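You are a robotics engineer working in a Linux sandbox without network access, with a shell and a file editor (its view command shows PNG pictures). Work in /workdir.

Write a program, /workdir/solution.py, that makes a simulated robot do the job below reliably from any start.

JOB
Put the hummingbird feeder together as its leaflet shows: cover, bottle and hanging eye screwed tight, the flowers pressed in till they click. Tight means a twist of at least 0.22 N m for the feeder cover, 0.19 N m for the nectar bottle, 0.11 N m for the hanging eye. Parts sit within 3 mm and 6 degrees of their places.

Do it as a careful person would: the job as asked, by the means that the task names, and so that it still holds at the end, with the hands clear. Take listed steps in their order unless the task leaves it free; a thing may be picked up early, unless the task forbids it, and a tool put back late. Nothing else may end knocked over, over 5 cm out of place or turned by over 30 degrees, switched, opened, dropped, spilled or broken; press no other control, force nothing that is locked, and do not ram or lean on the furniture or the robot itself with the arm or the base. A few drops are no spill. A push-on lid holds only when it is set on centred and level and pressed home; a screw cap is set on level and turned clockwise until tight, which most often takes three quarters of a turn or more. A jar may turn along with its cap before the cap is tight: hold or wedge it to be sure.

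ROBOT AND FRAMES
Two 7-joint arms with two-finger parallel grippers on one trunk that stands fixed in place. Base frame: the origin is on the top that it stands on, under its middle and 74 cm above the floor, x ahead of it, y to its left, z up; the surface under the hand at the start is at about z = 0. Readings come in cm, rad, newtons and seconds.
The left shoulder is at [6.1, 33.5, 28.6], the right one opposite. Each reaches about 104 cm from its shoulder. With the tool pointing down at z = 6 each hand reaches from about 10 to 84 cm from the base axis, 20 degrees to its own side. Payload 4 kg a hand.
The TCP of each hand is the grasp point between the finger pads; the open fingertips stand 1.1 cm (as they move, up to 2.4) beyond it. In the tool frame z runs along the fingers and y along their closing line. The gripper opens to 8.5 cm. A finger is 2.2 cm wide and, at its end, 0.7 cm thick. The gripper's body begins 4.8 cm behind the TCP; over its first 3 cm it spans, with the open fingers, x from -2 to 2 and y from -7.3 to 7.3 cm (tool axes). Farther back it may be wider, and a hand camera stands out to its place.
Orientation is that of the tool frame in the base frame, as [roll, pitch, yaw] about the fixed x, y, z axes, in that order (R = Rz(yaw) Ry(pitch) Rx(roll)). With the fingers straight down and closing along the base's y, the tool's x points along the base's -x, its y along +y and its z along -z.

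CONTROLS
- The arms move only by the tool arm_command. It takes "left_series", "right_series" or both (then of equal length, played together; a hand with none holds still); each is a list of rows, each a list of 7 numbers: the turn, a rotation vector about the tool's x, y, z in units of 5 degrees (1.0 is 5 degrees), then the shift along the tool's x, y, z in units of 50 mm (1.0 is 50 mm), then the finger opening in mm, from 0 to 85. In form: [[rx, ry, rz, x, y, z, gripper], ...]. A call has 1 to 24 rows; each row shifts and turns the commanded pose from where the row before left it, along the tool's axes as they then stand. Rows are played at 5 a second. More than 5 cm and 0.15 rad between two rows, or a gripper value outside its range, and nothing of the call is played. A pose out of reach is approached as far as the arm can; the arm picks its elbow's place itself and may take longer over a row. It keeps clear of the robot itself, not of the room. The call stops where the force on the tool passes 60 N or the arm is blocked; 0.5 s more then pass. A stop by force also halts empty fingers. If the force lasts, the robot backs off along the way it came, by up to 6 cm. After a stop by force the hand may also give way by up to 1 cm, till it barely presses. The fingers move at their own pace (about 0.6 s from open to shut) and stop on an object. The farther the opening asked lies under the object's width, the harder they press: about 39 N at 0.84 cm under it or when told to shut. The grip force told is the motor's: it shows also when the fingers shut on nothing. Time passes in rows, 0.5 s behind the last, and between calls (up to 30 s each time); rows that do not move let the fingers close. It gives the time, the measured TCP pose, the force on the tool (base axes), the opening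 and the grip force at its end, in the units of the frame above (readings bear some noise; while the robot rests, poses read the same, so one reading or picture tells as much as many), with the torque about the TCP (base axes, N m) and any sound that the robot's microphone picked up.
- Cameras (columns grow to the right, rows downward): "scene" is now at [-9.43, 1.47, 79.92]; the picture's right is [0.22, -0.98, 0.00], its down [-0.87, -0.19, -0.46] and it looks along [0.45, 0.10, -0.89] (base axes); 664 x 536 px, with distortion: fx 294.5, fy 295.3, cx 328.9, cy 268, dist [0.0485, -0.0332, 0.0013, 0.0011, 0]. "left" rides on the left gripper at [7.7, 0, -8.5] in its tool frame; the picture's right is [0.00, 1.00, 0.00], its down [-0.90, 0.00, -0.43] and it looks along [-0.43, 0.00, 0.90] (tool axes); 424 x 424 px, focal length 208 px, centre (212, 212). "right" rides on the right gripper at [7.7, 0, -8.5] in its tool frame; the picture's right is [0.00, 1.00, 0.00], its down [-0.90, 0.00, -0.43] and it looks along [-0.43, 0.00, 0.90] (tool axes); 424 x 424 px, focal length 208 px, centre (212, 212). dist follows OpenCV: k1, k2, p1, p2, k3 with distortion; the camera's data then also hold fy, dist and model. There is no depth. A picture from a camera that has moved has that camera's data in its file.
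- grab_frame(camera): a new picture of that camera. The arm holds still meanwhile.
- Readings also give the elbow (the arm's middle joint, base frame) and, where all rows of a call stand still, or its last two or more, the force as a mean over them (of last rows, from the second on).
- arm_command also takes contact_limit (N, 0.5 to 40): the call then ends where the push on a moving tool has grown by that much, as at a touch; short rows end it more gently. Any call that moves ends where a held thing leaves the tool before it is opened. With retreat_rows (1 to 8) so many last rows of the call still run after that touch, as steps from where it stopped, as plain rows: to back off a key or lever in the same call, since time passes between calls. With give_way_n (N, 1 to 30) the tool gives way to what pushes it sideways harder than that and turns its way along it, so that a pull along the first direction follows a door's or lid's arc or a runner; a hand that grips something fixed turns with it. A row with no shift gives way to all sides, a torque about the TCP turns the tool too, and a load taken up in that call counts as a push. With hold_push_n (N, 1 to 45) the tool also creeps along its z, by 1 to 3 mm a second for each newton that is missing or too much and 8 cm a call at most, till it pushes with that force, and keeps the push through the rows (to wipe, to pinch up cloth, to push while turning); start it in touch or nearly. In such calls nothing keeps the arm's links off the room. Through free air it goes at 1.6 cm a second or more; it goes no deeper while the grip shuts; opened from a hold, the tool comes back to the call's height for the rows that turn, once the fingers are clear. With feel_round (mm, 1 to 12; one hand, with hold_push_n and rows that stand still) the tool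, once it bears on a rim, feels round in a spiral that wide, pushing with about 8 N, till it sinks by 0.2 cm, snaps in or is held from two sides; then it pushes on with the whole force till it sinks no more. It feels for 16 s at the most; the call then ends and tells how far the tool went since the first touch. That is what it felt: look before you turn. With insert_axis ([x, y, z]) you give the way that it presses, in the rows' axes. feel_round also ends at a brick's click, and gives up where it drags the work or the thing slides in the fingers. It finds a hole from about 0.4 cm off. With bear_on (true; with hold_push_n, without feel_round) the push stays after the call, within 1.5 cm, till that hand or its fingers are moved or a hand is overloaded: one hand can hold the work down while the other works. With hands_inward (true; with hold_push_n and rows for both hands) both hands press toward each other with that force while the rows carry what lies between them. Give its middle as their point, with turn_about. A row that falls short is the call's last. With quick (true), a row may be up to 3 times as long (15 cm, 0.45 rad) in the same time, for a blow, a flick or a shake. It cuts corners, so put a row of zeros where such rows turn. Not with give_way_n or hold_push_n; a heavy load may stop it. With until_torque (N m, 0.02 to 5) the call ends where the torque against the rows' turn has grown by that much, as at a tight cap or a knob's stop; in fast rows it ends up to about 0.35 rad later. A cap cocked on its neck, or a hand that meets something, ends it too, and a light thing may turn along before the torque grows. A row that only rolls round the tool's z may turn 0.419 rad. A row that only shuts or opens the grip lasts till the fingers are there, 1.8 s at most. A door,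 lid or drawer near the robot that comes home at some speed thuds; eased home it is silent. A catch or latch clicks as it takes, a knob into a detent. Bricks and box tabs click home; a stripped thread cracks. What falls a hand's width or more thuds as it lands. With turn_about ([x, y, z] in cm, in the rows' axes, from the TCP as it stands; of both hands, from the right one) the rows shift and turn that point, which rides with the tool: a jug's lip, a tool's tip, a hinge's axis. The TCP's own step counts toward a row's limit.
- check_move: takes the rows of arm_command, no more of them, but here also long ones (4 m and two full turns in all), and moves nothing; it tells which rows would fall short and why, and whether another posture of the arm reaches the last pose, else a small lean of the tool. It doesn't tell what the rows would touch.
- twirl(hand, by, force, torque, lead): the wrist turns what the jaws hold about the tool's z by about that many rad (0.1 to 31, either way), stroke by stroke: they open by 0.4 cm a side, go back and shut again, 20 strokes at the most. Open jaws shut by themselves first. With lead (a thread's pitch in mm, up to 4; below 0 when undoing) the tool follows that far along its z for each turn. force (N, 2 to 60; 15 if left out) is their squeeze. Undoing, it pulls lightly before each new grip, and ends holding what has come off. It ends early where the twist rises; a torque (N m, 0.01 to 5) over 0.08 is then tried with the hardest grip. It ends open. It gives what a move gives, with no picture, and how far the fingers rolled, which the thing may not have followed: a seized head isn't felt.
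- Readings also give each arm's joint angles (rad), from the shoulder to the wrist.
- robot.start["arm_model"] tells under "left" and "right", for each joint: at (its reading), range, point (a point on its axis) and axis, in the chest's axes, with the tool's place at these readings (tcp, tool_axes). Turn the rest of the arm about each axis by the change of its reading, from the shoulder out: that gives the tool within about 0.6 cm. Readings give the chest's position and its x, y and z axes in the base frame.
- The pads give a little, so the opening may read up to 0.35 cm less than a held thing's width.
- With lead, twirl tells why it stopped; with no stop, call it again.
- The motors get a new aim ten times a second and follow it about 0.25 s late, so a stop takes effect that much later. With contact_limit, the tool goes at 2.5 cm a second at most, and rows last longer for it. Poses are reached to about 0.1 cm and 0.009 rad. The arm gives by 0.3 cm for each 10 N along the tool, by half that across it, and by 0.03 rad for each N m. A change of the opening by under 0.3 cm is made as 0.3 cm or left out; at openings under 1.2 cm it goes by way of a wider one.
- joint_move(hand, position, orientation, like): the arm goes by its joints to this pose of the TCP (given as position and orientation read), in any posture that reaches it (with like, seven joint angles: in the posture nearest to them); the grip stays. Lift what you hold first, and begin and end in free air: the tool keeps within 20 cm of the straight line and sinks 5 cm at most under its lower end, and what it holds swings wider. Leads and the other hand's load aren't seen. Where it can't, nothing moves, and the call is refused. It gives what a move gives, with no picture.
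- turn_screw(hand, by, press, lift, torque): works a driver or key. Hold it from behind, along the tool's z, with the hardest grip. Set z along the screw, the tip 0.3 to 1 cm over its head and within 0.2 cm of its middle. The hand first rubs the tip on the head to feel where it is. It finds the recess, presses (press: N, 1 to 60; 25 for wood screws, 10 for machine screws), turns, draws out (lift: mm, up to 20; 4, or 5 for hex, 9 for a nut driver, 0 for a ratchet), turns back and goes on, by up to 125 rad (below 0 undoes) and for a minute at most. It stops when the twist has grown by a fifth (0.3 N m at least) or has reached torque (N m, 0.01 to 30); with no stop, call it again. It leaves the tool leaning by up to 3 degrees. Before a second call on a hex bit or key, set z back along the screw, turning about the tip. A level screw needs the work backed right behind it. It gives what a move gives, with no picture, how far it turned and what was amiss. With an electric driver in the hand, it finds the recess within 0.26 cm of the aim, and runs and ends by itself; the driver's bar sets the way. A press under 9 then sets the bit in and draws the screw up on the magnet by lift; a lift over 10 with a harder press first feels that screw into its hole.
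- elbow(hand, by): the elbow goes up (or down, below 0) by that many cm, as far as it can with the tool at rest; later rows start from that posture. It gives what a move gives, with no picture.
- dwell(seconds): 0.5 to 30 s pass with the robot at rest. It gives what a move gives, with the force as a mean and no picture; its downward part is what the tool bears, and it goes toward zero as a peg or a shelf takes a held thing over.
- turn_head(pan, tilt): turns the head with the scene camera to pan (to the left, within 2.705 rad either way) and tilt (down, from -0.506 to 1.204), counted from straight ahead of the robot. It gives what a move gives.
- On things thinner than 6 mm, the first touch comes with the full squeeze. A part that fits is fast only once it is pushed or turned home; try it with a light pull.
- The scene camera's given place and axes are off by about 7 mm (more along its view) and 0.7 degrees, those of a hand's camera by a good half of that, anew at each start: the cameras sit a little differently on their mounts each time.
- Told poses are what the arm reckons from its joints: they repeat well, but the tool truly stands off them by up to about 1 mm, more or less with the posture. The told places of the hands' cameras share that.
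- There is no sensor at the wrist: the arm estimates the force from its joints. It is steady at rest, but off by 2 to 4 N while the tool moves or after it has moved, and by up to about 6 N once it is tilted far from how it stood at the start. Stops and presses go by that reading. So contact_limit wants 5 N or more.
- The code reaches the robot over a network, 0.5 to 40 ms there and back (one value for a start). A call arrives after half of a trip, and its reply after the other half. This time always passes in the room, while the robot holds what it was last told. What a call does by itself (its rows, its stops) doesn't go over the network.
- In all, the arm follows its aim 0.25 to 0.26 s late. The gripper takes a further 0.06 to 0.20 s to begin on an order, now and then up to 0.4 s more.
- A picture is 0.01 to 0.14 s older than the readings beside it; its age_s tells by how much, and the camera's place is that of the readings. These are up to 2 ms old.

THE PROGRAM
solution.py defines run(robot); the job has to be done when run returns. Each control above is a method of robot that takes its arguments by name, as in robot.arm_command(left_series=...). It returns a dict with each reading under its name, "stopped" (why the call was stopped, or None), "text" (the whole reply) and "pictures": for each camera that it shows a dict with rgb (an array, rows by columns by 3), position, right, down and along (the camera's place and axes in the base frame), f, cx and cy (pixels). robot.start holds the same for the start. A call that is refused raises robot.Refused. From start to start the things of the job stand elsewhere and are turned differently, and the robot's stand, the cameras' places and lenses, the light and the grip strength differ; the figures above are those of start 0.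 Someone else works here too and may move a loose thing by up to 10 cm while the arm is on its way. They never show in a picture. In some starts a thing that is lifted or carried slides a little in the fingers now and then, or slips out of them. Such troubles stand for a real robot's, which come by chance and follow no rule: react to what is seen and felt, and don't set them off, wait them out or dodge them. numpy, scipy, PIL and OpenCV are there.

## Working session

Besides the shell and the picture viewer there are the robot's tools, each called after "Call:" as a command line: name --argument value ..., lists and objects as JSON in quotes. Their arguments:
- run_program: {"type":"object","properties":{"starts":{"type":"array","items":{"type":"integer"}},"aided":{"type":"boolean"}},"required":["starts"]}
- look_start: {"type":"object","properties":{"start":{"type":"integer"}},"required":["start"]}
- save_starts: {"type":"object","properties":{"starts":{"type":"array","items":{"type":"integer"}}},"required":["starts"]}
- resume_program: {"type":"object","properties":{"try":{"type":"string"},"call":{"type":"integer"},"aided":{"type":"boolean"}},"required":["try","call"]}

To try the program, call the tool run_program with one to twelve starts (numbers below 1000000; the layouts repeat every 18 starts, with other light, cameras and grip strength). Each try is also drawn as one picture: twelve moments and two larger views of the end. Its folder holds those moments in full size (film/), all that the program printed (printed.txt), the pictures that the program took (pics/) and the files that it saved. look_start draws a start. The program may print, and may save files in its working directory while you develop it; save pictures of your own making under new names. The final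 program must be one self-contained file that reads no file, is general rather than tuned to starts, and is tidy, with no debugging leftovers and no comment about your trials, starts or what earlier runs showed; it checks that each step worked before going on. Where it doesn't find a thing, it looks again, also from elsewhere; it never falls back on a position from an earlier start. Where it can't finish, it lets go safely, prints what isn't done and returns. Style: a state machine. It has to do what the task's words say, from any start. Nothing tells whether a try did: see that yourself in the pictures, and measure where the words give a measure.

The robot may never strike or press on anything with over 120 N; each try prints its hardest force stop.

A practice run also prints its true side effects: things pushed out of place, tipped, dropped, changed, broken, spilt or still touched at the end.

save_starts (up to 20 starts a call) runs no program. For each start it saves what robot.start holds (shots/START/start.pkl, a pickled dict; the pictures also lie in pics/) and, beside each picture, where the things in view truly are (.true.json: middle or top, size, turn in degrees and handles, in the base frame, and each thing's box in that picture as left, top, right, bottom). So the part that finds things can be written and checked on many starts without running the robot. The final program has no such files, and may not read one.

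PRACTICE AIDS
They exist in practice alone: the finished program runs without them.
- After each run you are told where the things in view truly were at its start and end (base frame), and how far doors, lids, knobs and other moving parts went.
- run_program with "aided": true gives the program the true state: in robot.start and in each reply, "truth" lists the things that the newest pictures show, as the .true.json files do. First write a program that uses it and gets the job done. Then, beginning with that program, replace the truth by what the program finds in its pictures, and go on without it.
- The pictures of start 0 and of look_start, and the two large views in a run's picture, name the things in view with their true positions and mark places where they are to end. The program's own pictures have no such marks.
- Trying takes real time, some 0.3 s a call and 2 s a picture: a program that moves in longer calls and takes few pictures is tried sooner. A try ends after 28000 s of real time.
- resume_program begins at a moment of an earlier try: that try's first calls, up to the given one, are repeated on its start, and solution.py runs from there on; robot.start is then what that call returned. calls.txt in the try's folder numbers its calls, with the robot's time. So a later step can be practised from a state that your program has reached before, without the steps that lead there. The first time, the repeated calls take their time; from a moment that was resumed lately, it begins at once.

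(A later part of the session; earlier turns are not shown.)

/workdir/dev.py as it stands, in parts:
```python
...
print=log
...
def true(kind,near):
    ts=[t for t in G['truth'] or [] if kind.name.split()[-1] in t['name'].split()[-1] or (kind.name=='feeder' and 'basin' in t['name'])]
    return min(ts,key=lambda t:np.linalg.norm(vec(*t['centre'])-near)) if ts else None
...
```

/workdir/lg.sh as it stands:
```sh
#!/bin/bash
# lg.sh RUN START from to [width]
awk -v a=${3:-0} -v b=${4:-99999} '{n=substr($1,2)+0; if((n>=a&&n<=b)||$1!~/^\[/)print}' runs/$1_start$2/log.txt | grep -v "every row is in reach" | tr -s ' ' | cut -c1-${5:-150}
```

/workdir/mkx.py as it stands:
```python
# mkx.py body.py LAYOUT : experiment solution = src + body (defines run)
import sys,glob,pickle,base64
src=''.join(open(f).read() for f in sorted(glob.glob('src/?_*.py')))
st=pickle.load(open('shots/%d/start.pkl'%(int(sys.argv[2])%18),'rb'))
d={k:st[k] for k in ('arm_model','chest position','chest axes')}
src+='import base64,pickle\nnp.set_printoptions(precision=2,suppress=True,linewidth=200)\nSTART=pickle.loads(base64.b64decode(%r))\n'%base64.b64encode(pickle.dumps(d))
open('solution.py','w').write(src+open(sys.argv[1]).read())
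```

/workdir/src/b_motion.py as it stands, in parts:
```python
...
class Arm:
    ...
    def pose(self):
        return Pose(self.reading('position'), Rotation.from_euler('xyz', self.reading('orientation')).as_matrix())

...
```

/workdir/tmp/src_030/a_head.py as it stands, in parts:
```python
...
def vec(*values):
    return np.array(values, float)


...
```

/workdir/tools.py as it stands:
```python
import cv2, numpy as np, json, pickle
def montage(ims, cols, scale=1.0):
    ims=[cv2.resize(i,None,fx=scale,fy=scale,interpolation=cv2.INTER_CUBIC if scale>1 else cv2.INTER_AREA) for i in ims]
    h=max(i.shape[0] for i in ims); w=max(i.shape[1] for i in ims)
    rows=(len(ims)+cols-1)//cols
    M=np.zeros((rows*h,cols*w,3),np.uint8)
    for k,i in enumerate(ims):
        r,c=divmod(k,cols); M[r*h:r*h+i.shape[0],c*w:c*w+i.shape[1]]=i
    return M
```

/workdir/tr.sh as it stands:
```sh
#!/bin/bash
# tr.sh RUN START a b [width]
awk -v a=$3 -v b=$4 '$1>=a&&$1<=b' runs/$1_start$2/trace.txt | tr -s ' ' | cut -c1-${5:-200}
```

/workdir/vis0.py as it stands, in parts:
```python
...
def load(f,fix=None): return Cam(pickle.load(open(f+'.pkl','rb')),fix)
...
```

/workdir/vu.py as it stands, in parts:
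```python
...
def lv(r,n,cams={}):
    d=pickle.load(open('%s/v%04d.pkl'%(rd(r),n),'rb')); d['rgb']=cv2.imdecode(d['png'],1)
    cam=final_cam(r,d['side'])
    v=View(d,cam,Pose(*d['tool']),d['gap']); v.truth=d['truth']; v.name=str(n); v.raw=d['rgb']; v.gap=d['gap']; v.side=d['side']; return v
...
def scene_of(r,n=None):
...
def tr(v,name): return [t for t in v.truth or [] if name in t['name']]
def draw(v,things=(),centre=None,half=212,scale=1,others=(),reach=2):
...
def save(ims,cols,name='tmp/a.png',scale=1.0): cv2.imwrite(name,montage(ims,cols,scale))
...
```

```bash
cd /workdir; ./lg.sh 031 59 100 120 200; ./tr.sh 031 59 110 116 200; echo; ./lg.sh 031 59 355 385 200; echo; ./lg.sh 031 59 600 680 200
```

```text
[104 237s] plan left feeder cover tilt 0.00 h 2.60 cost 1.05 tool z [ 0. -0. -1.] to feeder
[104 237s] seen cover [ 22.09 -13.91 2.6 ] lean 0 ERR [ 0.09 0.09 -0. ] t0 moved 0.12 score 0.79
[106 238s] seen cover [ 22.09 -13.92 2.59] lean 0 ERR [ 0.09 0.08 -0.01] t0 moved 0.01 score 0.75
[110 243s] gap 4.20
[112 244s] held cover [ 22.08 -13.94 6.72] lean 0 ERR [ 0.08 0.06 -0.08] t0 ch [0. 0.03 0.03] 0.4d TRUE [ 0.11 -0. 2.25]
[114 251s] ! stopped stopped (left hand): the held thing left the tool; the commanded pose is now the measured one
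[114 251s] setback: the left arm did not arrive
[114 251s] step: recover
[116 253s] step: look the table over
110 243.2 arm_c l n1 sum [0. 0. 0. 0. 0. 0.] g0 {} p[ 22.06 -13.9 4.9 ] o[-3.13 -0. -2.77] F[-0.8 1.2 -4.3] T[-0.24 -0.23 -0.09] gap 4.2 
111 244.3 arm_c l n3 sum [ 0. 0. 0. 0.01 -0.04 -4.12] g0 {} p[ 22.1 -13.94 9.05] o[-3.13 -0. -2.77] F[-2.4 0.7 -0.5] T[-0.15 -0.51 0.01] gap 4.2 
113 249.1 arm_c l n1 sum [0. 0. 0. 0. 0. 0.] g0 {} p[ 22.07 -13.94 9. ] o[-3.13 -0. -2.77] F[-2.2 0.8 -0.6] T[-0.17 -0.49 0. ] gap 4.2 
114 250.8 joint l n1 sum [0 0 0 0 0 0] g0 {} p[23.46 -9.25 8.71] o[-3.13 0. -2.85] F[-1. 0.8 -3.2] T[-0.3 -0.26 0. ] gap 0.0 stopped (left hand): the held thing left the tool; the commanded pose is no
115 251.7 arm_c l n1 sum [0. 0. 0. 0. 0. 0.] g12 {} p[23.38 -9.33 8.64] o[-3.13 0. -2.85] F[-0.8 0.5 -2.4] T[-0.23 -0.2 0. ] gap 1.19 
116 253.0 arm_c l n4 sum [ 0. 0. 0. 0. 0. -4.5] g12 {} p[23.36 -9.22 13.12] o[-3.13 0. -2.85] F[-1.3 0.3 -3.3] T[-0.15 -0.2 -0.06] gap 1.19 

[357 685s] gap 2.45
[359 686s] held flower [26.26 -2.25 6.26] lean 0 ERR [ 0.06 -0.05 -0.04] t1 ch [-0.03 0.05 0.01] 0.3d TRUE [ 0.85 -0. 2.72]
[362 688s] held flower [24.36 1.42 10.39] lean 1 ERR [ 0.06 0.02 -0.01] t0 ch [0.04 0.03 0. ] 0.2d TRUE [0.84 0.02 2.77]
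[362 688s] seen feeder [26.44 8.46 2.56] lean 1 ERR [ 0.04 -0.04 -0.04] t0 moved 0.09 score 0.70
[364 690s] held flower [27.22 4.22 7.41] lean 0 ERR [ 0.02 0.02 -0.09] t1 ch [-0. -0. 0.] 0.1d TRUE [0.81 0.06 2.7 ]
[364 690s] seen feeder [26.45 8.47 2.56] lean 1 ERR [ 0.05 -0.03 -0.04] t0 moved 0.02 score 0.67
[368 696s] ! heard: snap
[368 696s] pressed [0.04] at [-0.04 0. 0.04] tool z [ 0.06 -0.28 -0.96]
[370 699s] step: press the flowers in
[373 703s] plan right flower tilt 1.10 h 1.98 cost 2.51 tool z [-0. 0.03 -1. ] to sleeve
[373 703s] seen flower [18.75 18.74 1.77] lean 61 ERR [0.05 0.04 0.07] t61 moved 0.62 score 0.72
[375 704s] seen flower [18.76 18.75 1.75] lean 61 ERR [0.06 0.05 0.05] t61 moved 0.03 score 0.74
[378 708s] gap 2.45
[380 710s] held flower [18.87 18.72 6.15] lean 62 ERR [ 0.07 0.02 -0.05] t61 ch [-0.01 0.08 -0.02] 0.4d TRUE [-0.72 0.01 2.27]
[380 710s] noway right [19.02 19.35 8.48] -> [23.8 36.75 8.76] no free way for the right arm cpu 1.63
[380 710s] noway right [19.02 19.35 8.48] -> [23.8 36.75 8.76] no free way for the right arm cpu 3.41
[380 710s] noway right [19.02 19.35 8.48] -> [23.8 31.75 8.76] no free way for the right arm cpu 1.70
[380 710s] noway right [19.02 19.35 8.48] -> [23.8 31.75 8.76] no free way for the right arm cpu 3.46
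[380 710s] noway right [19.02 19.35 8.48] -> [23.35 36.84 8.76] no free way for the right arm cpu 1.46
[380 710s] noway right [19.02 19.35 8.48] -> [23.35 36.84 8.76] no free way for the right arm cpu 3.00
[380 710s] noway right [19.02 19.35 8.48] -> [24.26 31.79 8.76] no free way for the right arm cpu 1.70
[380 710s] noway right [19.02 19.35 8.48] -> [24.26 31.79 8.76] no free way for the right arm cpu 3.53
[380 710s] noway right [19.02 19.35 8.48] -> [24.26 36.79 8.76] no free way for the right arm cpu 1.83
[380 710s] noway right [19.02 19.35 8.48] -> [24.26 36.79 8.76] no free way for the right arm cpu 3.52
[380 710s] noway right [19.02 19.35 8.48] -> [23.35 31.84 8.76] no free way for the right arm cpu 1.55
[380 710s] noway right [19.02 19.35 8.48] -> [23.35 31.84 8.76] no free way for the right arm cpu 3.26
[380 710s] setback: no way to put the flower down
[380 710s] step: recover

[603 1154s] seen feeder [26.21 8.7 2.58] lean 0 ERR [ 0.01 0. -0.02] t0 moved 0.03 score 0.69
[603 1154s] on feeder moat [26.17 8.82 18.92] lean 0 ERR [-0.03 0.12 -0.18] t0 share 0.88
[603 1154s] step: set the hanging eye on
[607 1171s] seen eye [ 48.74 -18.59 1.18] lean 80 ERR [-0.06 0.01 0.08] t82 moved 0.16 score 0.60
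[614 1193s] plan right hanging eye tilt -1.57 h 0.80 cost 4.38 tool z [-0.1 0.25 -0.96] to feeder
[614 1193s] seen eye [ 48.47 -18.56 1.12] lean 94 ERR [-0.33 0.04 0.02] t82 moved 0.82 score 0.59
[616 1194s] seen eye [ 48.67 -18.73 1.34] lean 93 ERR [-0.13 -0.13 0.24] t82 moved 0.42 score 0.51
[626 1204s] gap 1.50
[628 1206s] held eye [ 48.89 -18.88 6.84] lean 86 ERR [ 0.19 -0.28 0.44] t82 ch [ 0.28 -0. 0.14] 7.2d TRUE [-1.61 -0.1 2.34]
[631 1210s] held eye [26.47 12.75 28.31] lean 1 ERR [ 0.27 -0.45 -0.29] t4 ch [-0.02 0.01 -0.04] 0.4d TRUE [-1.67 0.01 2.32]
[631 1210s] seen feeder [26.17 8.65 2.63] lean 0 ERR [-0.03 -0.05 0.03] t0 moved 0.11 score 0.78
[633 1211s] held eye [26.2 8.63 25.45] lean 0 ERR [ 0.2 -0.47 -0.25] t3 ch [-0.01 0. 0.02] 0.2d TRUE [-1.65 -0.07 2.32]
[633 1211s] seen feeder [26.13 8.72 2.62] lean 0 ERR [-0.07 0.02 0.02] t0 moved 0.04 score 0.78
[637 1216s] lowered [0.35] at [0.02 0.01 0.35] tool z [-0.49 0.86 -0.14]
[638 1216s] ! heard: thud
[639 1218s] step: screw the hanging eye tight
[642 1221s] plan right hanging eye tilt 0.00 h 3.30 cost 0.06 tool z [-0.01 0. -1. ] to
[642 1221s] seen feeder [26.14 8.68 2.6 ] lean 0 ERR [-0.06 -0.02 0. ] t0 moved 0.05 score 0.75
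[644 1223s] seen feeder [26.17 8.67 2.58] lean 0 ERR [-0.03 -0.03 -0.02] t0 moved 0.07 score 0.77
[644 1223s] on feeder eye [26.25 8.67 23.18] lean 0 ERR [ 8.25 -18.23 21.58] t101 share 0.02
[644 1223s] setback: the hanging eye is not on the feeder
[644 1223s] step: recover
[646 1225s] step: look the table over
[669 1274s] seen feeder [26.23 8.69 2.59] lean 0 ERR [ 0.03 -0.01 -0.01] t0 moved 0.05 score 0.70
[669 1274s] on feeder eye [26.29 8.76 23.19] lean 0 ERR [ 8.29 -18.14 21.59] t101 share 0.00
[669 1274s] read ['perch ring', 'feeder cover', 'nectar bottle', 'ant moat'] {3: True, 2: True, 0: True, 4: True, 1: True}
[669 1274s] stock eye [18.09 26.95 1.58] lean 101 ERR [ 0.09 0.05 -0.02] t101 0.74
[669 1274s] step: set the hanging eye on
[677 1304s] plan right hanging eye tilt -1.57 h 0.80 cost 2.60 tool z [-0.07 0.18 -0.98] to feeder
[677 1304s] seen eye [18.06 26.87 1.6 ] lean 101 ERR [ 0.06 -0.03 -0. ] t101 moved 0.12 score 0.77
[679 1306s] seen eye [18.05 26.9 1.59] lean 101 ERR [ 0.05 -0. -0.01] t101 moved 0.04 score 0.80
```

```bash
cd /workdir && ./lg.sh 031 65 560 790 190; echo; ./lg.sh 031 44 228 245 200; ./tr.sh 031 44 238 244 200
```

```text
[564 955s] seen feeder [26.7 9.11 2.56] lean 0 ERR [ 0.1 0.01 -0.04] t0 moved 0.06 score 0.76
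[564 955s] on feeder moat [26.72 9.1 19. ] lean 1 ERR [ 0.02 0.1 -0.1 ] t0 share 0.93
[564 955s] step: set the hanging eye on
[569 972s] plan right hanging eye tilt -1.57 h 0.80 cost 3.90 tool z [-0.24 0.13 -0.96] to feeder
[569 972s] seen eye [ 48.78 -26.26 0.72] lean 94 ERR [-0.02 0.04 -0.18] t88 moved 0.56 score 0.70
[571 973s] seen eye [ 48.84 -26.2 0.76] lean 91 ERR [ 0.04 0.1 -0.14] t88 moved 0.21 score 0.54
[576 991s] seen eye [ 48.78 -26.25 0.99] lean 93 ERR [-0.02 0.05 0.09] t88 moved 0.42 score 0.62
[580 1005s] plan right hanging eye tilt -1.40 h 0.80 cost 3.54 tool z [ 0.02 0.22 -0.98] to feeder
[580 1005s] seen eye [ 48.75 -26.25 0.97] lean 96 ERR [-0.05 0.05 0.07] t88 moved 0.16 score 0.68
[582 1007s] seen eye [ 48.73 -26.23 0.95] lean 95 ERR [-0.07 0.07 0.05] t88 moved 0.09 score 0.62
[584 1010s] setback: the fingers met something at the hanging eye
[584 1010s] step: recover
[586 1012s] step: look the table over
[615 1068s] seen feeder [26.69 9.08 2.58] lean 0 ERR [ 0.09 -0.02 -0.02] t0 moved 0.07 score 0.72
[615 1068s] on feeder moat [26.68 9.18 18.85] lean 1 ERR [-0.02 0.18 -0.25] t0 share 0.91
[615 1068s] on feeder eye [26.71 9.12 23.27] lean 0 ERR [-22.09 35.42 22.37] t88 share 0.01
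[615 1068s] read ['perch ring', 'feeder cover', 'nectar bottle', 'ant moat'] {1: True, 2: True, 0: True, 3: True, 4: True}
[615 1068s] stock eye [ 47.97 -25.87 2.34] lean 40 ERR [-0.83 0.43 1.44] t88 0.50
[633 1117s] stock eye [ 48.64 -25.75 1.25] lean 113 ERR [-0.16 0.55 0.35] t88 0.61
[633 1117s] step: set the hanging eye on
[636 1122s] plan right hanging eye tilt -1.57 h 0.80 cost 3.06 tool z [-0.08 -0.38 -0.92] to feeder
[636 1122s] seen eye [ 48.94 -26.2 0.7 ] lean 101 ERR [ 0.14 0.1 -0.2 ] t88 moved 4.53 score 0.55
[639 1141s] plan right hanging eye tilt 1.76 h 2.33 cost 4.51 tool z [-0. 0. -1.] to spot
[639 1141s] seen eye [ 48.68 -26.13 0.7 ] lean 101 ERR [-0.12 0.17 -0.2 ] t88 moved 0.63 score 0.57
[641 1142s] seen eye [ 48.92 -26.12 0.89] lean 87 ERR [ 0.12 0.18 -0.01] t88 moved 0.79 score 0.59
[646 1166s] seen eye [ 48.86 -26.15 0.99] lean 89 ERR [0.06 0.15 0.09] t88 moved 0.18 score 0.61
[650 1180s] plan right hanging eye tilt 1.40 h 0.80 cost 3.75 tool z [-0.06 0.15 -0.99] to feeder
[650 1180s] seen eye [ 48.9 -26.07 0.7 ] lean 101 ERR [ 0.1 0.23 -0.2 ] t88 moved 0.73 score 0.54
[652 1181s] seen eye [ 48.85 -26.36 0.88] lean 91 ERR [ 0.05 -0.06 -0.02] t88 moved 0.70 score 0.57
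[654 1184s] setback: the fingers met something at the hanging eye
[654 1184s] step: recover
[656 1186s] step: look the table over
[682 1254s] seen feeder [26.68 9.08 2.57] lean 0 ERR [ 0.08 -0.02 -0.03] t0 moved 0.05 score 0.74
[682 1254s] on feeder moat [26.76 9.07 19.05] lean 1 ERR [ 0.06 0.07 -0.05] t0 share 0.96
[682 1254s] on feeder eye [26.72 9.08 23.33] lean 0 ERR [-22.08 35.38 22.43] t88 share 0.10
[682 1254s] read ['perch ring', 'feeder cover', 'nectar bottle', 'ant moat'] {1: True, 2: True, 0: True, 3: True, 4: True}
[682 1254s] stock eye [ 48.42 -25.29 1.11] lean 82 ERR [-0.38 1.01 0.21] t88 0.49
[706 1309s] stock eye [ 48.42 -25.29 1.11] lean 82 ERR [-0.38 1.01 0.21] t88 0.49
[723 1350s] stock eye [ 48.73 -25.87 0.97] lean 92 ERR [-0.07 0.43 0.07] t88 0.58
[723 1350s] step: set the hanging eye on
[727 1370s] seen eye [ 48.67 -26.25 0.7 ] lean 101 ERR [-0.13 0.05 -0.2 ] t88 moved 4.44 score 0.62
[735 1398s] plan right hanging eye tilt -1.40 h 0.80 cost 4.57 tool z [-0.08 0.35 -0.93] to feeder
[735 1398s] seen eye [ 48.73 -26.36 0.7 ] lean 101 ERR [-0.07 -0.06 -0.2 ] t88 moved 0.19 score 0.54
[737 1399s] seen eye [ 48.73 -26.39 0.71] lean 101 ERR [-0.07 -0.09 -0.19] t88 moved 0.05 score 0.50
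[738 1402s] setback: the fingers met something at the hanging eye
[738 1402s] step: recover
[740 1404s] step: look the table over
[762 1450s] seen feeder [26.71 9.08 2.58] lean 0 ERR [ 0.11 -0.02 -0.02] t0 moved 0.04 score 0.74
[762 1450s] on feeder moat [26.77 9.02 19.09] lean 0 ERR [ 0.07 0.02 -0.01] t0 share 0.96
[762 1450s] on feeder eye [26.7 9.02 23.33] lean 0 ERR [-22.1 35.32 22.43] t88 share 0.08
[762 1450s] read ['perch ring', 'feeder cover', 'nectar bottle', 'ant moat'] {1: True, 2: True, 0: True, 3: True, 4: True}
[762 1450s] stock eye [ 48.39 -25.29 1.12] lean 88 ERR [-0.41 1.01 0.22] t88 0.46
[788 1518s] stock eye [ 48.35 -25.18 1.44] lean 93 ERR [-0.45 1.12 0.54] t88 0.49

[229 405s] seen flower [17.78 46.84 1.64] lean 98 ERR [-0.02 0.04 0.44] t90 moved 0.59 score 0.50
[234 450s] plan left flower tilt 2.35 h 0.40 cost 6.97 tool z [-0.72 -0.18 -0.67] to spot
[234 450s] seen flower [17.59 46.81 0.88] lean 61 ERR [-0.21 0.01 -0.32] t90 moved 3.29 score 0.75
[239 494s] plan left flower tilt 2.35 h 1.98 cost 5.17 tool z [-0.53 -0.29 -0.8 ] to spot
[239 494s] seen flower [17.8 46.88 1.22] lean 90 ERR [-0. 0.08 0.02] t90 moved 0.70 score 0.52
[241 495s] seen flower [17.78 46.89 1.22] lean 90 ERR [-0.02 0.09 0.02] t90 moved 0.02 score 0.49
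[243 499s] setback: the fingers met something at the flower
[243 499s] step: recover
[245 501s] step: look the table over
240 495.4 arm_c l n2 sum [-0.17 7.76 0.32 -1.14 0.04 4.4 ] g37 {} p[20.22 48.22 4.65] o[-3.05 -0.78 -2.8 ] F[ 0.7 -0.3 2.6] T[ 0.14 -0.29 0.16] gap 3.71 
242 496.5 arm_c l n1 sum [-0.04 -0.06 0.47 0.11 -0.04 0.02] g37 {} p[20.11 48.17 4.77] o[-3.04 -0.77 -2.81] F[1.5 0.4 1.9] T[ 0.11 -0.15 0.19] gap 3.71 
243 498.7 arm_c l n8 sum [-0.08 0.16 -0.2 -0.06 -0.02 2.82] g37 {'contact_limit': 8} p[18.82 47.54 3.15] o[-3.05 -0.78 -2.81] F[1. 1. 3.4] T[ 0.11 -0.02 0.31] gap 3.71 stopped in row 8 (left hand): th
244 499.7 arm_c l n1 sum [0. 0. 0. 0. 0. 0.] g49 {} p[18.81 47.54 3.14] o[-3.05 -0.78 -2.81] F[0.8 1.1 2.4] T[ 0.13 -0.01 0.31] gap 4.93 
```

```bash
cd /workdir && ./lg.sh 031 65 788 900 190 | head -40; ./tr.sh 031 65 583 584 200;  ./tr.sh 031 65 654 654 200; ./tr.sh 031 65 738 738 200; python3 - <<'EOF'
from vu import *
r='031_start65'
ims=[]
for n in (571,582,652,737):
    v=lv(r,n); t=tr(v,'eye')[0]; ims.append(draw(v,[],vec(*t['centre']),60,3.5))
print(t, scene_of(r).table.board.p, scene_of(r).table.holder.pose.p)
r='031_start59'
for n in (607,614,616,628):
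    v=lv(r,n); t=tr(v,'eye')[0]; ims.append(draw(v,[],vec(*t['centre']),60,3.5))
    if n==607: print(t, scene_of(r).table.board.p)
save(ims,4)
for n in (5,11,10):
    d=pickle.load(open('shots/%d/start.pkl'%n,'rb'))
    import json
    T=json.load(open(glob.glob('shots/%d/pics/*scene.true.json'%n)[0])); T=T if isinstance(T,list) else T['things']
    print(n,[(t['name'],t['centre'],t.get('tilt'),t.get('yaw')) for t in T if 'eye' in t['name'] or 'board' in t['name']])
EOF
```

```text
[788 1518s] stock eye [ 48.35 -25.18 1.44] lean 93 ERR [-0.45 1.12 0.54] t88 0.49
[806 1563s] stock eye [ 47.51 -26.24 3.36] lean 22 ERR [-1.29 0.06 2.46] t88 0.57
[806 1563s] step: set the hanging eye on
[809 1570s] plan left hanging eye tilt 0.00 h 3.30 cost 1.47 tool z [ 0.37 -0.04 -0.93] to feeder
[809 1570s] seen eye [ 48.64 -26.28 0.96] lean 95 ERR [-0.16 0.02 0.06] t88 moved 5.64 score 0.61
[814 1595s] plan left hanging eye tilt 1.76 h 2.33 cost 4.27 tool z [ 0.74 -0.14 -0.66] to spot
[814 1595s] seen eye [ 48.53 -26.22 0.98] lean 99 ERR [-0.27 0.08 0.08] t88 moved 0.28 score 0.61
[816 1596s] seen eye [ 48.56 -26.23 1. ] lean 99 ERR [-0.24 0.07 0.1 ] t88 moved 0.06 score 0.60
[822 1603s] gap 4.64
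[825 1605s] held eye [ 48.44 -26.94 6.91] lean 98 ERR [-0.36 0.06 0.21] t87 ch [-0.19 0.19 -0.2 ] 12.5d TRUE [-0.55 0.15 2.1 ]
[835 1620s] lowered [0.61] at [ 0.01 -0.25 0.61] tool z [-0.16 0. -0.99]
[840 1628s] plan left hanging eye tilt -1.57 h 0.80 cost 1.79 tool z [ 0.19 0.04 -0.98] to feeder
[840 1628s] seen eye [ 24.79 -16.49 1.6 ] lean 101 ERR [-0.01 0.11 -0. ] t101 moved 2.32 score 0.86
[843 1632s] plan left hanging eye tilt -1.57 h 0.80 cost 2.14 tool z [ 0.19 -0. -0.98] to feeder
[843 1632s] seen eye [ 24.81 -16.53 1.6 ] lean 101 ERR [ 0.01 0.07 -0. ] t101 moved 0.05 score 0.80
[845 1633s] seen eye [ 24.81 -16.52 1.59] lean 101 ERR [ 0.01 0.08 -0.01] t101 moved 0.02 score 0.74
[853 1640s] gap 1.60
[855 1642s] held eye [ 24.83 -16.45 6.95] lean 101 ERR [ 0.03 -0.05 0.05] t100 ch [ 0.05 -0.01 0.01] 0.1d TRUE [-1.59 -0.06 1.9 ]
[858 1646s] held eye [26.84 5.07 28.36] lean 0 ERR [ 0.04 0.07 -0.04] t1 ch [ 0. -0.01 -0.04] 0.3d TRUE [-1.59 -0.01 1.88]
[858 1646s] seen feeder [26.73 9.22 2.57] lean 0 ERR [ 0.13 0.12 -0.03] t0 moved 0.16 score 0.71
[860 1648s] held eye [26.71 9.23 25.34] lean 0 ERR [ 0.11 0.03 -0.06] t0 ch [ 0.01 0.01 -0.01] 0.1d TRUE [-1.6 -0.09 1.87]
[860 1648s] seen feeder [26.72 9.23 2.57] lean 0 ERR [ 0.12 0.13 -0.03] t0 moved 0.01 score 0.71
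[867 1655s] lowered [-0.01] at [-0.11 -0.02 -0.01] tool z [-0.5 -0.87 -0.01]
[869 1657s] step: screw the hanging eye tight
[872 1662s] plan left hanging eye tilt 0.00 h 3.30 cost 0.07 tool z [-0. 0. -1.] to
[872 1662s] seen feeder [26.69 9.21 2.6 ] lean 0 ERR [0.09 0.11 0. ] t0 moved 0.11 score 0.70
[874 1663s] seen feeder [26.7 9.2 2.6] lean 0 ERR [0.1 0.1 0. ] t0 moved 0.01 score 0.71
[874 1663s] on feeder eye [26.66 9.15 23.18] lean 1 ERR [ 0.06 0.05 -0.02] t0 share 0.74
[877 1669s] gap 0.65
[879 1677s] push 8.00 rows 15 d [-0.01 -0.03 -0.07] F [-0.3 2.1 9.4] Tz 0.12 
[885 1700s] push 8.00 rows 19 d [ 0.01 -0.02 -0.08] F [ 1.2 -0.8 3.9] Tz 0.04 
[893 1715s] push 8.00 rows 12 d [ 0.08 0. -0.07] F [1.2 0.9 9.3] Tz 0.13 
[898 1726s] push 8.00 rows 13 d [ 0.09 -0.03 -0.08] F [1.3 0.8 8.4] Tz 0.07 
583 1007.5 arm_c r n1 sum [-0.18 -1.26 0.64 0.15 0.01 0.11] g24 {} p[ 48.75 -25.79 5.74] o[ 3.12 -0.27 1.55] F[-1.9 -0.8 0.4] T[ 0.07 -0.16 -0.25] gap 2.32 
584 1009.6 arm_c r n7 sum [ 0.23 -0.22 0.21 0.01 -0.07 2.78] g24 {'contact_limit': 8} p[ 48.7 -25.07 3.49] o[ 3.13 -0.26 1.55] F[-0.6 -0.8 0.8] T[ 0.01 0.19 -0.1 ] gap 2.32 stopped in row 7 (right han
654 1184.3 arm_c r n7 sum [ 0.1 0.2 -0.06 -0.02 0.04 2.8 ] g24 {'contact_limit': 8} p[ 49.11 -25.11 3.35] o[ 3.07 0.18 -1.71] F[-2. 0. 1.7] T[-0.08 -0.16 -0.35] gap 2.43 stopped in row 7 (right hand):
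738 1401.5 arm_c r n7 sum [ 0.25 -0.02 -0.17 -0.01 0.01 2.77] g24 {'contact_limit': 8} p[ 49.03 -25.53 3.35] o[-3.04 -0.36 1.51] F[-2. 0.2 2. ] T[-0.18 -0.15 -0.14] gap 2.36 stopped in row 7 (right ha
{'name': 'hanging eye', 'centre': [48.8, -26.3, 0.9], 'size': [3.2, 1.6, 4.8], 'yaw': -8.0, 'tilt': 88, 'foot_top_z': [-0.7, 2.4]} [31.04  6.02  0.9 ] [ 42.54 -23.98   0.9 ]
{'name': 'hanging eye', 'centre': [48.8, -18.6, 1.1], 'size': [3.2, 1.6, 4.8], 'yaw': -109.0, 'tilt': 82, 'foot_top_z': [-0.1, 2.3]} [30.97  6.03  0.9 ]
5 [('hanging eye', [48.7, -18.7, 1.1], 82, -108.0), ('teal board', [30.9, 6.0, 1.3], 0, -90.0)]
11 [('hanging eye', [48.8, -26.3, 0.9], 88, -9.0), ('teal board', [30.9, 6.0, 1.3], 0, -90.0)]
10 [('hanging eye', [45.7, -6.0, 1.6], 101, -91.0), ('teal board', [35.9, 21.0, 1.3], 0, -90.0)]
```

View /workdir/tmp/a.png

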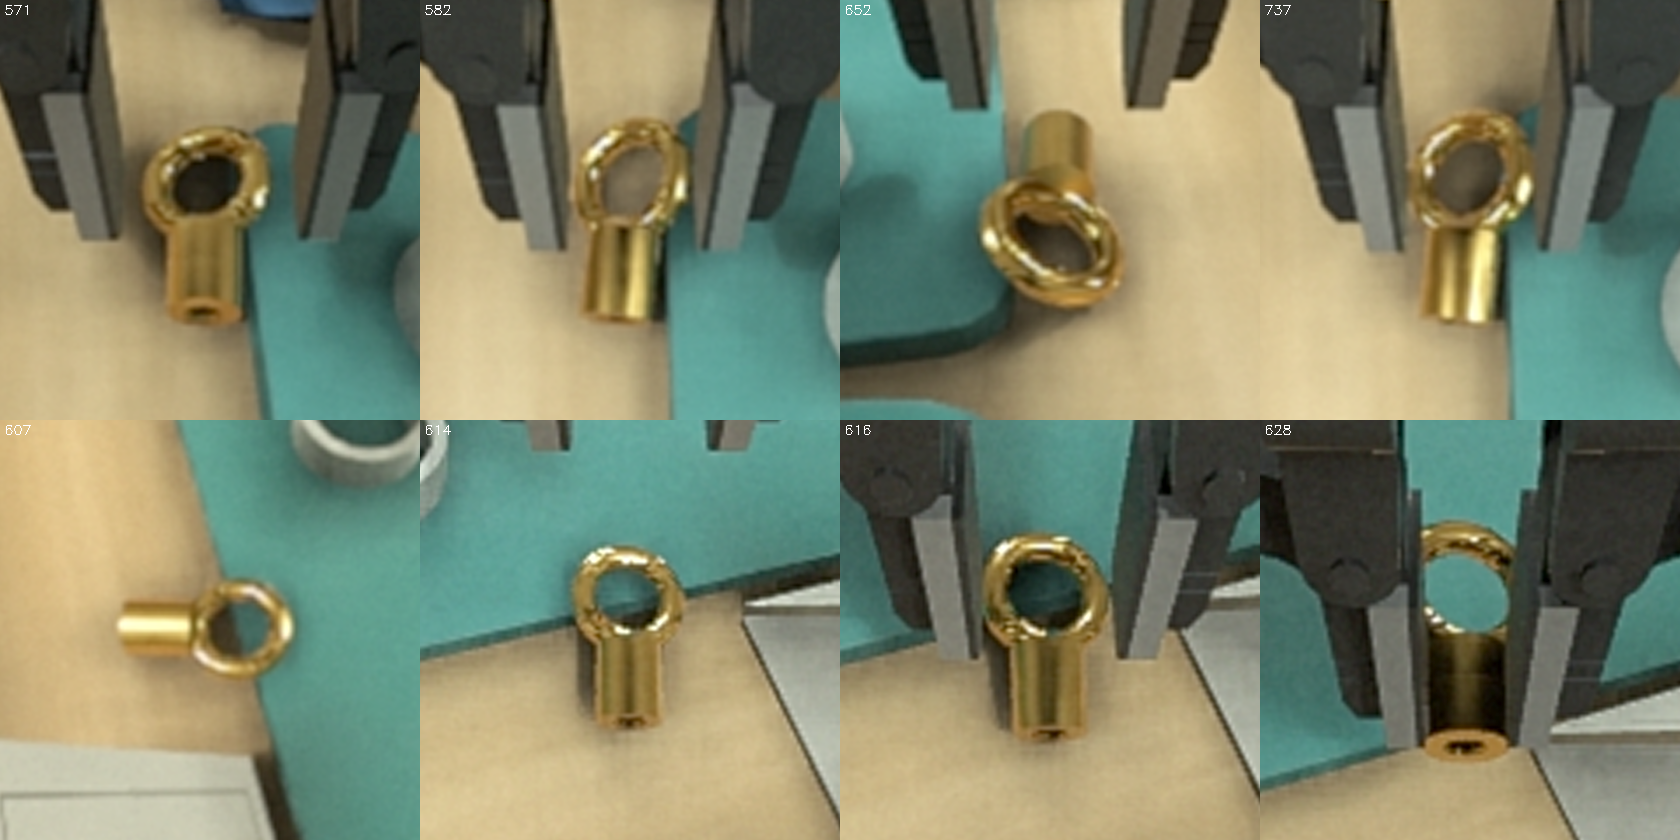

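```bash
cd /workdir && sed -n '1,62p' src/d_finding.py | grep -n "EYE\|BRASS" ; grep -n "EYE_SHAPE" -A3 src/c_vision.py | head -20; sed -n '/^class Kind/,/^BASIN = /p' src/d_finding.py; sed -n '/^SLEEVE_FLOOR/,$p' src/d_finding.py
```

```text
66:EYE_SHAPE = drum(BRASS, 0, 1.9, 0.77) + wire_loop(BRASS, 3.17, 1.19, 0.3)
67-
68-
69-# ---------------------------------------------------------------- pictures
class Kind:
    """A kind of part. `profile` holds the top and the radius of each of its sections; it is taken to rest askew
    where that explains a share of its contour greater by `steadiness`; `marks` are the colours it is known by."""
    name: str
    shape: list
    colour: int
    profile: list
    rests: list
    grasps: list = ()
    least_score: float = 0.35
    steadiness: float = 0.08
    marks: tuple = range(HIDDEN)

    @property
    def length(self):
        return self.profile[-1][0]

    @property
    def radius(self):
        return max(radius for _, radius in self.profile)

    @property
    def rims(self):
        """Points on the part's outside, in its own frame."""
        lows = [0] + [top for top, _ in self.profile]
        return np.vstack([heading(ALL_ROUND[::2]) * radius + UP * z for low, (top, radius) in zip(lows, self.profile)
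                          for z in np.linspace(low, top, 2 + int((top - low) / 4))])


BASIN = Kind('nectar basin', BASIN_SHAPE, RED, [(0.6, 6.3), (3.4, 5.7)], [Rest(0, 2, 2, (0, 6.3))], steadiness=1)
SLEEVE_FLOOR = 0.2
HOLDER = Kind('holder', HOLDER_SHAPE, WHITE, [(1.5, 2.1)], [Rest(0, 1.5, 1.5, (1.6, 2.2))], (), 0.15, 1)
SLEEVE = Kind('sleeve', SLEEVE_SHAPE, WHITE, [(1.3, 0.95)], [Rest(0, 1.3, 1.3, (0, 0.9))], (), 0.15, 1)


@dataclass(eq=False)
class Part:
    kind: Kind
    pose: Pose
    score: float = 0.0

    @property
    def middle(self):
        return self.pose.place(UP * self.kind.length / 2)

    @property
    def thing(self):
        return self.kind.shape, self.pose

    @property
    def blocks(self):
        """Upright cylinders that cover the part."""
        blocks, low, slope = [], 0, np.sin(self.pose.lean)
        for top, radius in self.kind.profile:
            steps = np.linspace(low, top, 2 + int((top - low) * slope / radius))
            blocks += [block(point, point[2] + radius * slope, radius=radius) for point in self.pose.place(np.outer(steps, UP))]
            low = top
        return blocks


# ---------------------------------------------------------------- finding things

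def mosaic(views, colour, xs, ys, height, known=()):
    """How well the level plane at this height matches the colour, where no known thing hides it."""
    grid = np.stack([*np.meshgrid(xs, ys, indexing='ij'), np.full((len(xs), len(ys)), height)], -1)
    total, count = np.zeros((2, len(xs), len(ys)))
    for view in views:
        pixels = view.project(grid)
        hidden = cv2.dilate((view.paint(known)[0] > 0).astype(np.float32), np.ones((3, 3)))
        seen = view.inside(pixels) * (1 - sample(hidden, pixels))
        total, count = total + seen * sample(view.colours[colour], pixels), count + seen
    return total / np.maximum(count, 1)


def spots(views, colour, band, height, area, known):
    """The places at which a round patch or a band of the colour stands out, the clearest first."""
    cell = 0.25
    xs, ys = (np.arange(low, high, cell) for low, high in zip(*area))
    steps = np.arange(-int((band[1] + 1.6) / cell), int((band[1] + 1.6) / cell) + 1) * cell
    radii = np.hypot(*np.meshgrid(steps, steps))
    patch = (radii >= band[0]) & (radii <= band[1])
    border = ((radii > band[1] + 0.5) & (radii < band[1] + 1.6)) | (radii < band[0] - 0.7)
    response = cv2.filter2D(mosaic(views, colour, xs, ys, height, known), -1,
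                            patch / patch.sum() - border / border.sum(), borderType=cv2.BORDER_CONSTANT)
    peaks = np.argwhere((response >= cv2.dilate(response, np.ones((9, 9)))) & (response > 0.06))
    return [vec(xs[i], ys[j]) for i, j in sorted(peaks, key=lambda peak: -response[tuple(peak)])]


def clearest(views, part, count):
    """The views that show most of the part."""
    def worth(view):
        pixels = view.project(part.pose.place(part.kind.rims))
        columns, rows = np.clip(pixels, 0, view.size - 1).astype(int).T
        return np.mean(view.inside(pixels) & ~view.blind[rows, columns]) ** 2 / np.linalg.norm(view.pose.p - part.middle)
    return [view for view in sorted(views, key=worth, reverse=True)[:count] if worth(view) > 0.003]


def likeness(thing, views, others=(), marks=range(HIDDEN), unseen=0.0):
    """How well the views show the thing's colours where they should be: 1 is perfect."""
    results = [view.contrast([thing, *others]) for view in views]
    means = [np.average([result[colour][0] for result in results if colour in result],
                        weights=[result[colour][1] for result in results if colour in result])
             for colour in marks if any(colour in result for result in results)]
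    return (np.mean(means) + np.min(means)) / 2 if means else unseen


class Table:
    """The board, what is fixed on it, and the zones round it that the arms keep out of."""

    def __init__(self, views):
        xs, ys = np.arange(0, 75, 0.25), np.arange(-50, 75, 0.25)
        teal = mosaic(views, TEAL, xs, ys, BOARD_TOP)
        inner, outer = (cv2.boxFilter(teal, -1, tuple((8 * (BOARD_HALF[::-1] + rim) + 1).astype(int)), normalize=False,
                                      borderType=cv2.BORDER_CONSTANT) for rim in (0, 1))
        i, j = np.unravel_index((2 * inner - outer).argmax(), teal.shape)
        self.board, share = fit(BOARD_SHAPE, Pose(vec(xs[i], ys[j], BOARD_TOP), np.eye(3)), [1, 1, *[1e-3] * 4], views)
        if share < 0.05:
            raise Setback('the board is not in sight')
        self.leaflet, _ = fit(LEAFLET_SHAPE, self.board.moved(vec(17.7, 0, -BOARD_TOP)), [0.1, 3, *[1e-3] * 4], views,
                              reaches=(30, 20, 10, 5, 3))
        self.holder = Part(HOLDER, self.board.moved(vec(11.5, -30, 0)))
        self.sleeves = [Part(SLEEVE, self.board.moved(vec(-7.05, 12.5 + 5 * k, 0))) for k in range(5)]
        self.deck = None
        x, y = self.board.p[:2]
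        self.area = (0, y - 46), (x + 32, y + 46)
        self.surroundings = [block((x, y + 50), 11.5, (19, 13.3)), block((x + 8, y - 47.3), 3.6, (11.5, 9.2)),
                             block((x - 11.9, y - 44), 3.3, (4.6, 6.5)),
                             block((x + 62, y - 8), 17, (30, 41)), block((x + 62, y - 8), 42, (21, 41))]
        self.surroundings += [block(self.leaflet.p + [low / 2 + 10, 0, 0], top, (10, 21))
                              for low, top in pairwise((0, 1.5, 3, 4.5, 6, 8, 10, 12, 15, 18, 21, 24, 27))]
        self.blocks = self.surroundings + [block((x, y), BOARD_TOP, BOARD_HALF), block((x + 2.5, y - 31), 2.5, radius=0.3)]

    def support(self, point, kind=None):
        """The height of what bears a part at this point; `deck` is the middle of the mounted cover's top."""
        if kind in (FLOWER, MOAT, EYE) and self.deck is not None and flat_distance(point, self.deck) < COVER.radius:
            return self.deck[2]
        if kind is FLOWER and any(flat_distance(point, sleeve.middle) < 0.5 for sleeve in self.sleeves):
            return BOARD_TOP + SLEEVE_FLOOR
        return BOARD_TOP if (np.abs(point[:2] - self.board.p[:2]) < BOARD_HALF).all() else TABLE_TOP

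    def is_open(self, spot):
        return clearance(np.array([[*spot[:2], 1.0, 0.0]]), self.surroundings) > 0


def measure(part, views, table, others=(), reaches=(8, 5, 3, 2)):
    """Fits the part near its pose; it is taken to rest flat wherever the pictures agree with that."""
    kind = part.kind
    rest = min(kind.rests, key=lambda rest: abs(rest.lean - part.pose.lean))
    shape, to_anchor = shifted(kind.shape, -UP * rest.anchor), Pose(UP * rest.anchor, np.eye(3))
    start = part.pose @ to_anchor
    across = np.cross(UP, start.axis) if 0.5 < rest.lean < 2.5 else start.R[:, 0]
    flat = rest.pose(start.p, table.support(start.p, kind), bearing(across)) @ to_anchor
    firm_spread, tips = [2, 2, 0.03, 0.005, 0.005, 0.5], kind.steadiness < 1
    loose, share = fit(shape, flat, [2, 2, 0.6, 0.2, 0.2, 0.5] if tips else firm_spread, views, others,
                       start if tips else flat, reaches=reaches)
    flat = Pose(vec(*loose.p[:2], table.support(loose.p, kind) + rest.height), flat.R)
    firm, firm_share = fit(shape, flat, firm_spread, views, others, loose, reaches=(4, 3, 2))
    if share < firm_share + kind.steadiness * (1 if np.linalg.norm(loose.axis - firm.axis) > 0.1 else 2):
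        loose, share = firm, firm_share
    sunk = TABLE_TOP - min(loose.place(points)[:, 2].min() for _, points in shape)
    sight = views[-1].pose.p - loose.p
    pose = loose.moved(sight * max(sunk, 0) / max(sight[2], 5)) @ to_anchor.inverse()
    return Part(kind, pose, likeness((kind.shape, pose), views, others, kind.marks) * (0.5 + share / 2))


def search(kind, views, table, known, area, count=6, floor=0.6, scenery=None):
    """The parts of this kind that the views show in the area, resting at about the height `floor`, the clearest
    first. They are not looked for where the `scenery` shows, which is the known parts unless it is given."""
    found, scenery = [], (scenery or [part.thing for part in known]) + [(LEAFLET_SHAPE, table.leaflet)]
    for rest in kind.rests:
        height = floor + rest.height + 0.5 * kind.radius * np.sin(rest.lean)
        for spot in list(filter(table.is_open, spots(views, kind.colour, rest.band, height, area, scenery)))[:count]:
            guesses = [Part(kind, rest.pose(spot, table.support(spot, kind), turn)) for turn in rest.turns]
            near = clearest(views, guesses[0], 3)
            others = [part.thing for part in known if flat_distance(part.middle, spot) < 22]
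            guesses.sort(key=lambda guess: -likeness(guess.thing, near[:2], others))
            found += [measure(guess, near, table, others) for guess in guesses[:2] if near]
    return distinct([part for part in found if part.score > DOUBTFUL * kind.least_score])


def distinct(finds):
    """The finds, the clearest first, without those that lie where a clearer one does."""
    finds = sorted(finds, key=lambda part: 0.03 * part.pose.lean - part.score)
    return [part for k, part in enumerate(finds)
            if all(flat_distance(part.middle, better.middle) > 1.5 * part.kind.radius for better in finds[:k])]


def around(point, reach):
    return point[:2] - reach, point[:2] + reach
```

```bash
cd /workdir && for r in 028_start11 029_start29 029_start23 030_start41 030_start47 031_start59 028_start10 029_start28; do echo == $r; awk '/set the hanging eye on/,/screw the hanging eye/' runs/$r/log.txt | grep "plan\|setback\|gap\|lowered\|held" | tr -s ' ' | cut -c1-130 | head -14; done
```

```text
== 028_start11
[1008 1653s] setback: no arm gets to the part
[1040 1736s] plan right hanging eye tilt -1.57 h 0.80 cost 2.58 tool z [-0.18 0.12 -0.98] to feeder
[1042 1737s] setback: no arm gets to the part
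[1066 1784s] setback: no arm gets to the part
[1100 1872s] setback: no arm gets to the part
== 029_start29
[521 843s] plan right hanging eye tilt -1.57 h 0.80 cost 3.07 tool z [-0.07 0.12 -0.99] to feeder
[536 883s] plan left hanging eye tilt 1.76 h 2.33 cost 2.87 tool z [ 0.73 -0.15 -0.66] to spot
[545 908s] plan right hanging eye tilt -1.57 h 0.80 cost 3.95 tool z [-0.23 0.2 -0.95] to feeder
[550 913s] gap 1.55
[552 915s] held eye [ 48.54 -26.25 6.86] lean 102 ERR [ 0.04 0.15 -0.04] t88 ch [ 0.02 0. -0.01] 1.0d TRUE [-1.72 -0.04 2.03]
[557 926s] held eye [25.98 12.75 28.24] lean 12 ERR [ 0.08 -0.15 -0.16] t14 ch [ 0.08 -0.01 0.21] 11.9d TRUE [-1.61 0.02 1.98]
[559 927s] held eye [25.93 9.13 25.63] lean 0 ERR [ 0.03 -0.17 -0.07] t2 ch [-0.01 0.01 0.01] 0.4d TRUE [-1.57 -0.02 1.98]
[577 945s] lowered [0.49, 0.47, -0.13] at [ 0.02 -0.19 -0.13] tool z [-0.49 0.85 -0.18]
== 029_start23
[478 873s] setback: no arm gets to the hanging eye
[542 1045s] setback: the hanging eye does not come into a useful grip
[604 1182s] plan right hanging eye tilt 1.76 h 2.33 cost 3.45 tool z [ 0.06 0.79 -0.61] to spot
[628 1239s] setback: the hanging eye does not come into a useful grip
[656 1309s] setback: no free way for the left arm
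== 030_start41
== 030_start47
== 031_start59
[614 1193s] plan right hanging eye tilt -1.57 h 0.80 cost 4.38 tool z [-0.1 0.25 -0.96] to feeder
[626 1204s] gap 1.50
[628 1206s] held eye [ 48.89 -18.88 6.84] lean 86 ERR [ 0.19 -0.28 0.44] t82 ch [ 0.28 -0. 0.14] 7.2d TRUE [-1.61 -0.1 2.34]
[631 1210s] held eye [26.47 12.75 28.31] lean 1 ERR [ 0.27 -0.45 -0.29] t4 ch [-0.02 0.01 -0.04] 0.4d TRUE [-1.67 0.01 2.32]
[633 1211s] held eye [26.2 8.63 25.45] lean 0 ERR [ 0.2 -0.47 -0.25] t3 ch [-0.01 0. 0.02] 0.2d TRUE [-1.65 -0.07 2.32]
[637 1216s] lowered [0.35] at [0.02 0.01 0.35] tool z [-0.49 0.86 -0.14]
[677 1304s] plan right hanging eye tilt -1.57 h 0.80 cost 2.60 tool z [-0.07 0.18 -0.98] to feeder
[686 1312s] gap 1.61
[688 1314s] held eye [18.07 26.97 6.91] lean 100 ERR [-0.03 -0.03 0.01] t101 ch [0.06 0.02 0.02] 0.5d TRUE [-1.53 0.05 1.87]
[694 1326s] held eye [23.47 11.52 28.38] lean 0 ERR [ 0.07 -0.08 -0.02] t1 ch [-0.02 -0.01 -0.09] 0.4d TRUE [-1.58 0.03 1.89]
[696 1327s] held eye [26.18 8.67 25.45] lean 0 ERR [-0.02 -0.03 -0.05] t1 ch [-0. -0.01 -0.02] 0.2d TRUE [-1.6 -0.03 1.79]
[703 1334s] lowered [-0.02] at [ 0.03 -0.06 -0.02] tool z [-0.5 0.87 0. ]
== 028_start10
[424 659s] setback: no arm gets to the part
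[451 723s] setback: no arm gets to the part
[485 812s] setback: no arm gets to the part
[511 878s] setback: no arm gets to the part
== 029_start28
[379 645s] plan right hanging eye tilt 1.76 h 2.33 cost 3.00 tool z [ 0.01 0.17 -0.99] to spot
[390 656s] setback: the fingers shut to 2.11 cm at the hanging eye
[421 734s] plan left hanging eye tilt 1.76 h 2.33 cost 2.66 tool z [ 0. 0.09 -1. ] to spot
[430 743s] gap 4.71
[432 745s] held eye [45.12 -5.6 6.81] lean 99 ERR [0.02 0. 0.01] t99 ch [ 0.1 -0. 0.01] 1.2d TRUE [ 0.05 -0.1 1.63]
[440 752s] lowered [-0.23] at [-0.03 -0.02 -0.23] tool z [ 0. -0. -1.]
[445 763s] plan left hanging eye tilt -1.57 h 0.80 cost 3.48 tool z [ 0.18 0.06 -0.98] to feeder
[452 770s] gap 1.61
[454 772s] held eye [37.93 3.04 6.93] lean 100 ERR [0.03 0.04 0.03] t101 ch [-0.01 -0.01 0. ] 0.6d TRUE [-1.64 0.04 1.85]
[459 782s] held eye [31.49 19.76 28.28] lean 0 ERR [-0.01 0.16 -0.02] t1 ch [-0. 0. -0.07] 0.0d TRUE [-1.63 0.05 1.91]
[461 783s] held eye [31.75 23.96 25.41] lean 0 ERR [0.05 0.16 0.01] t1 ch [ 0.01 0.01 -0.01] 0.0d TRUE [-1.59 -0. 1.91]
[468 790s] lowered [0.01] at [-0.03 -0.04 0.01] tool z [-0.26 -0.97 -0.01]
```

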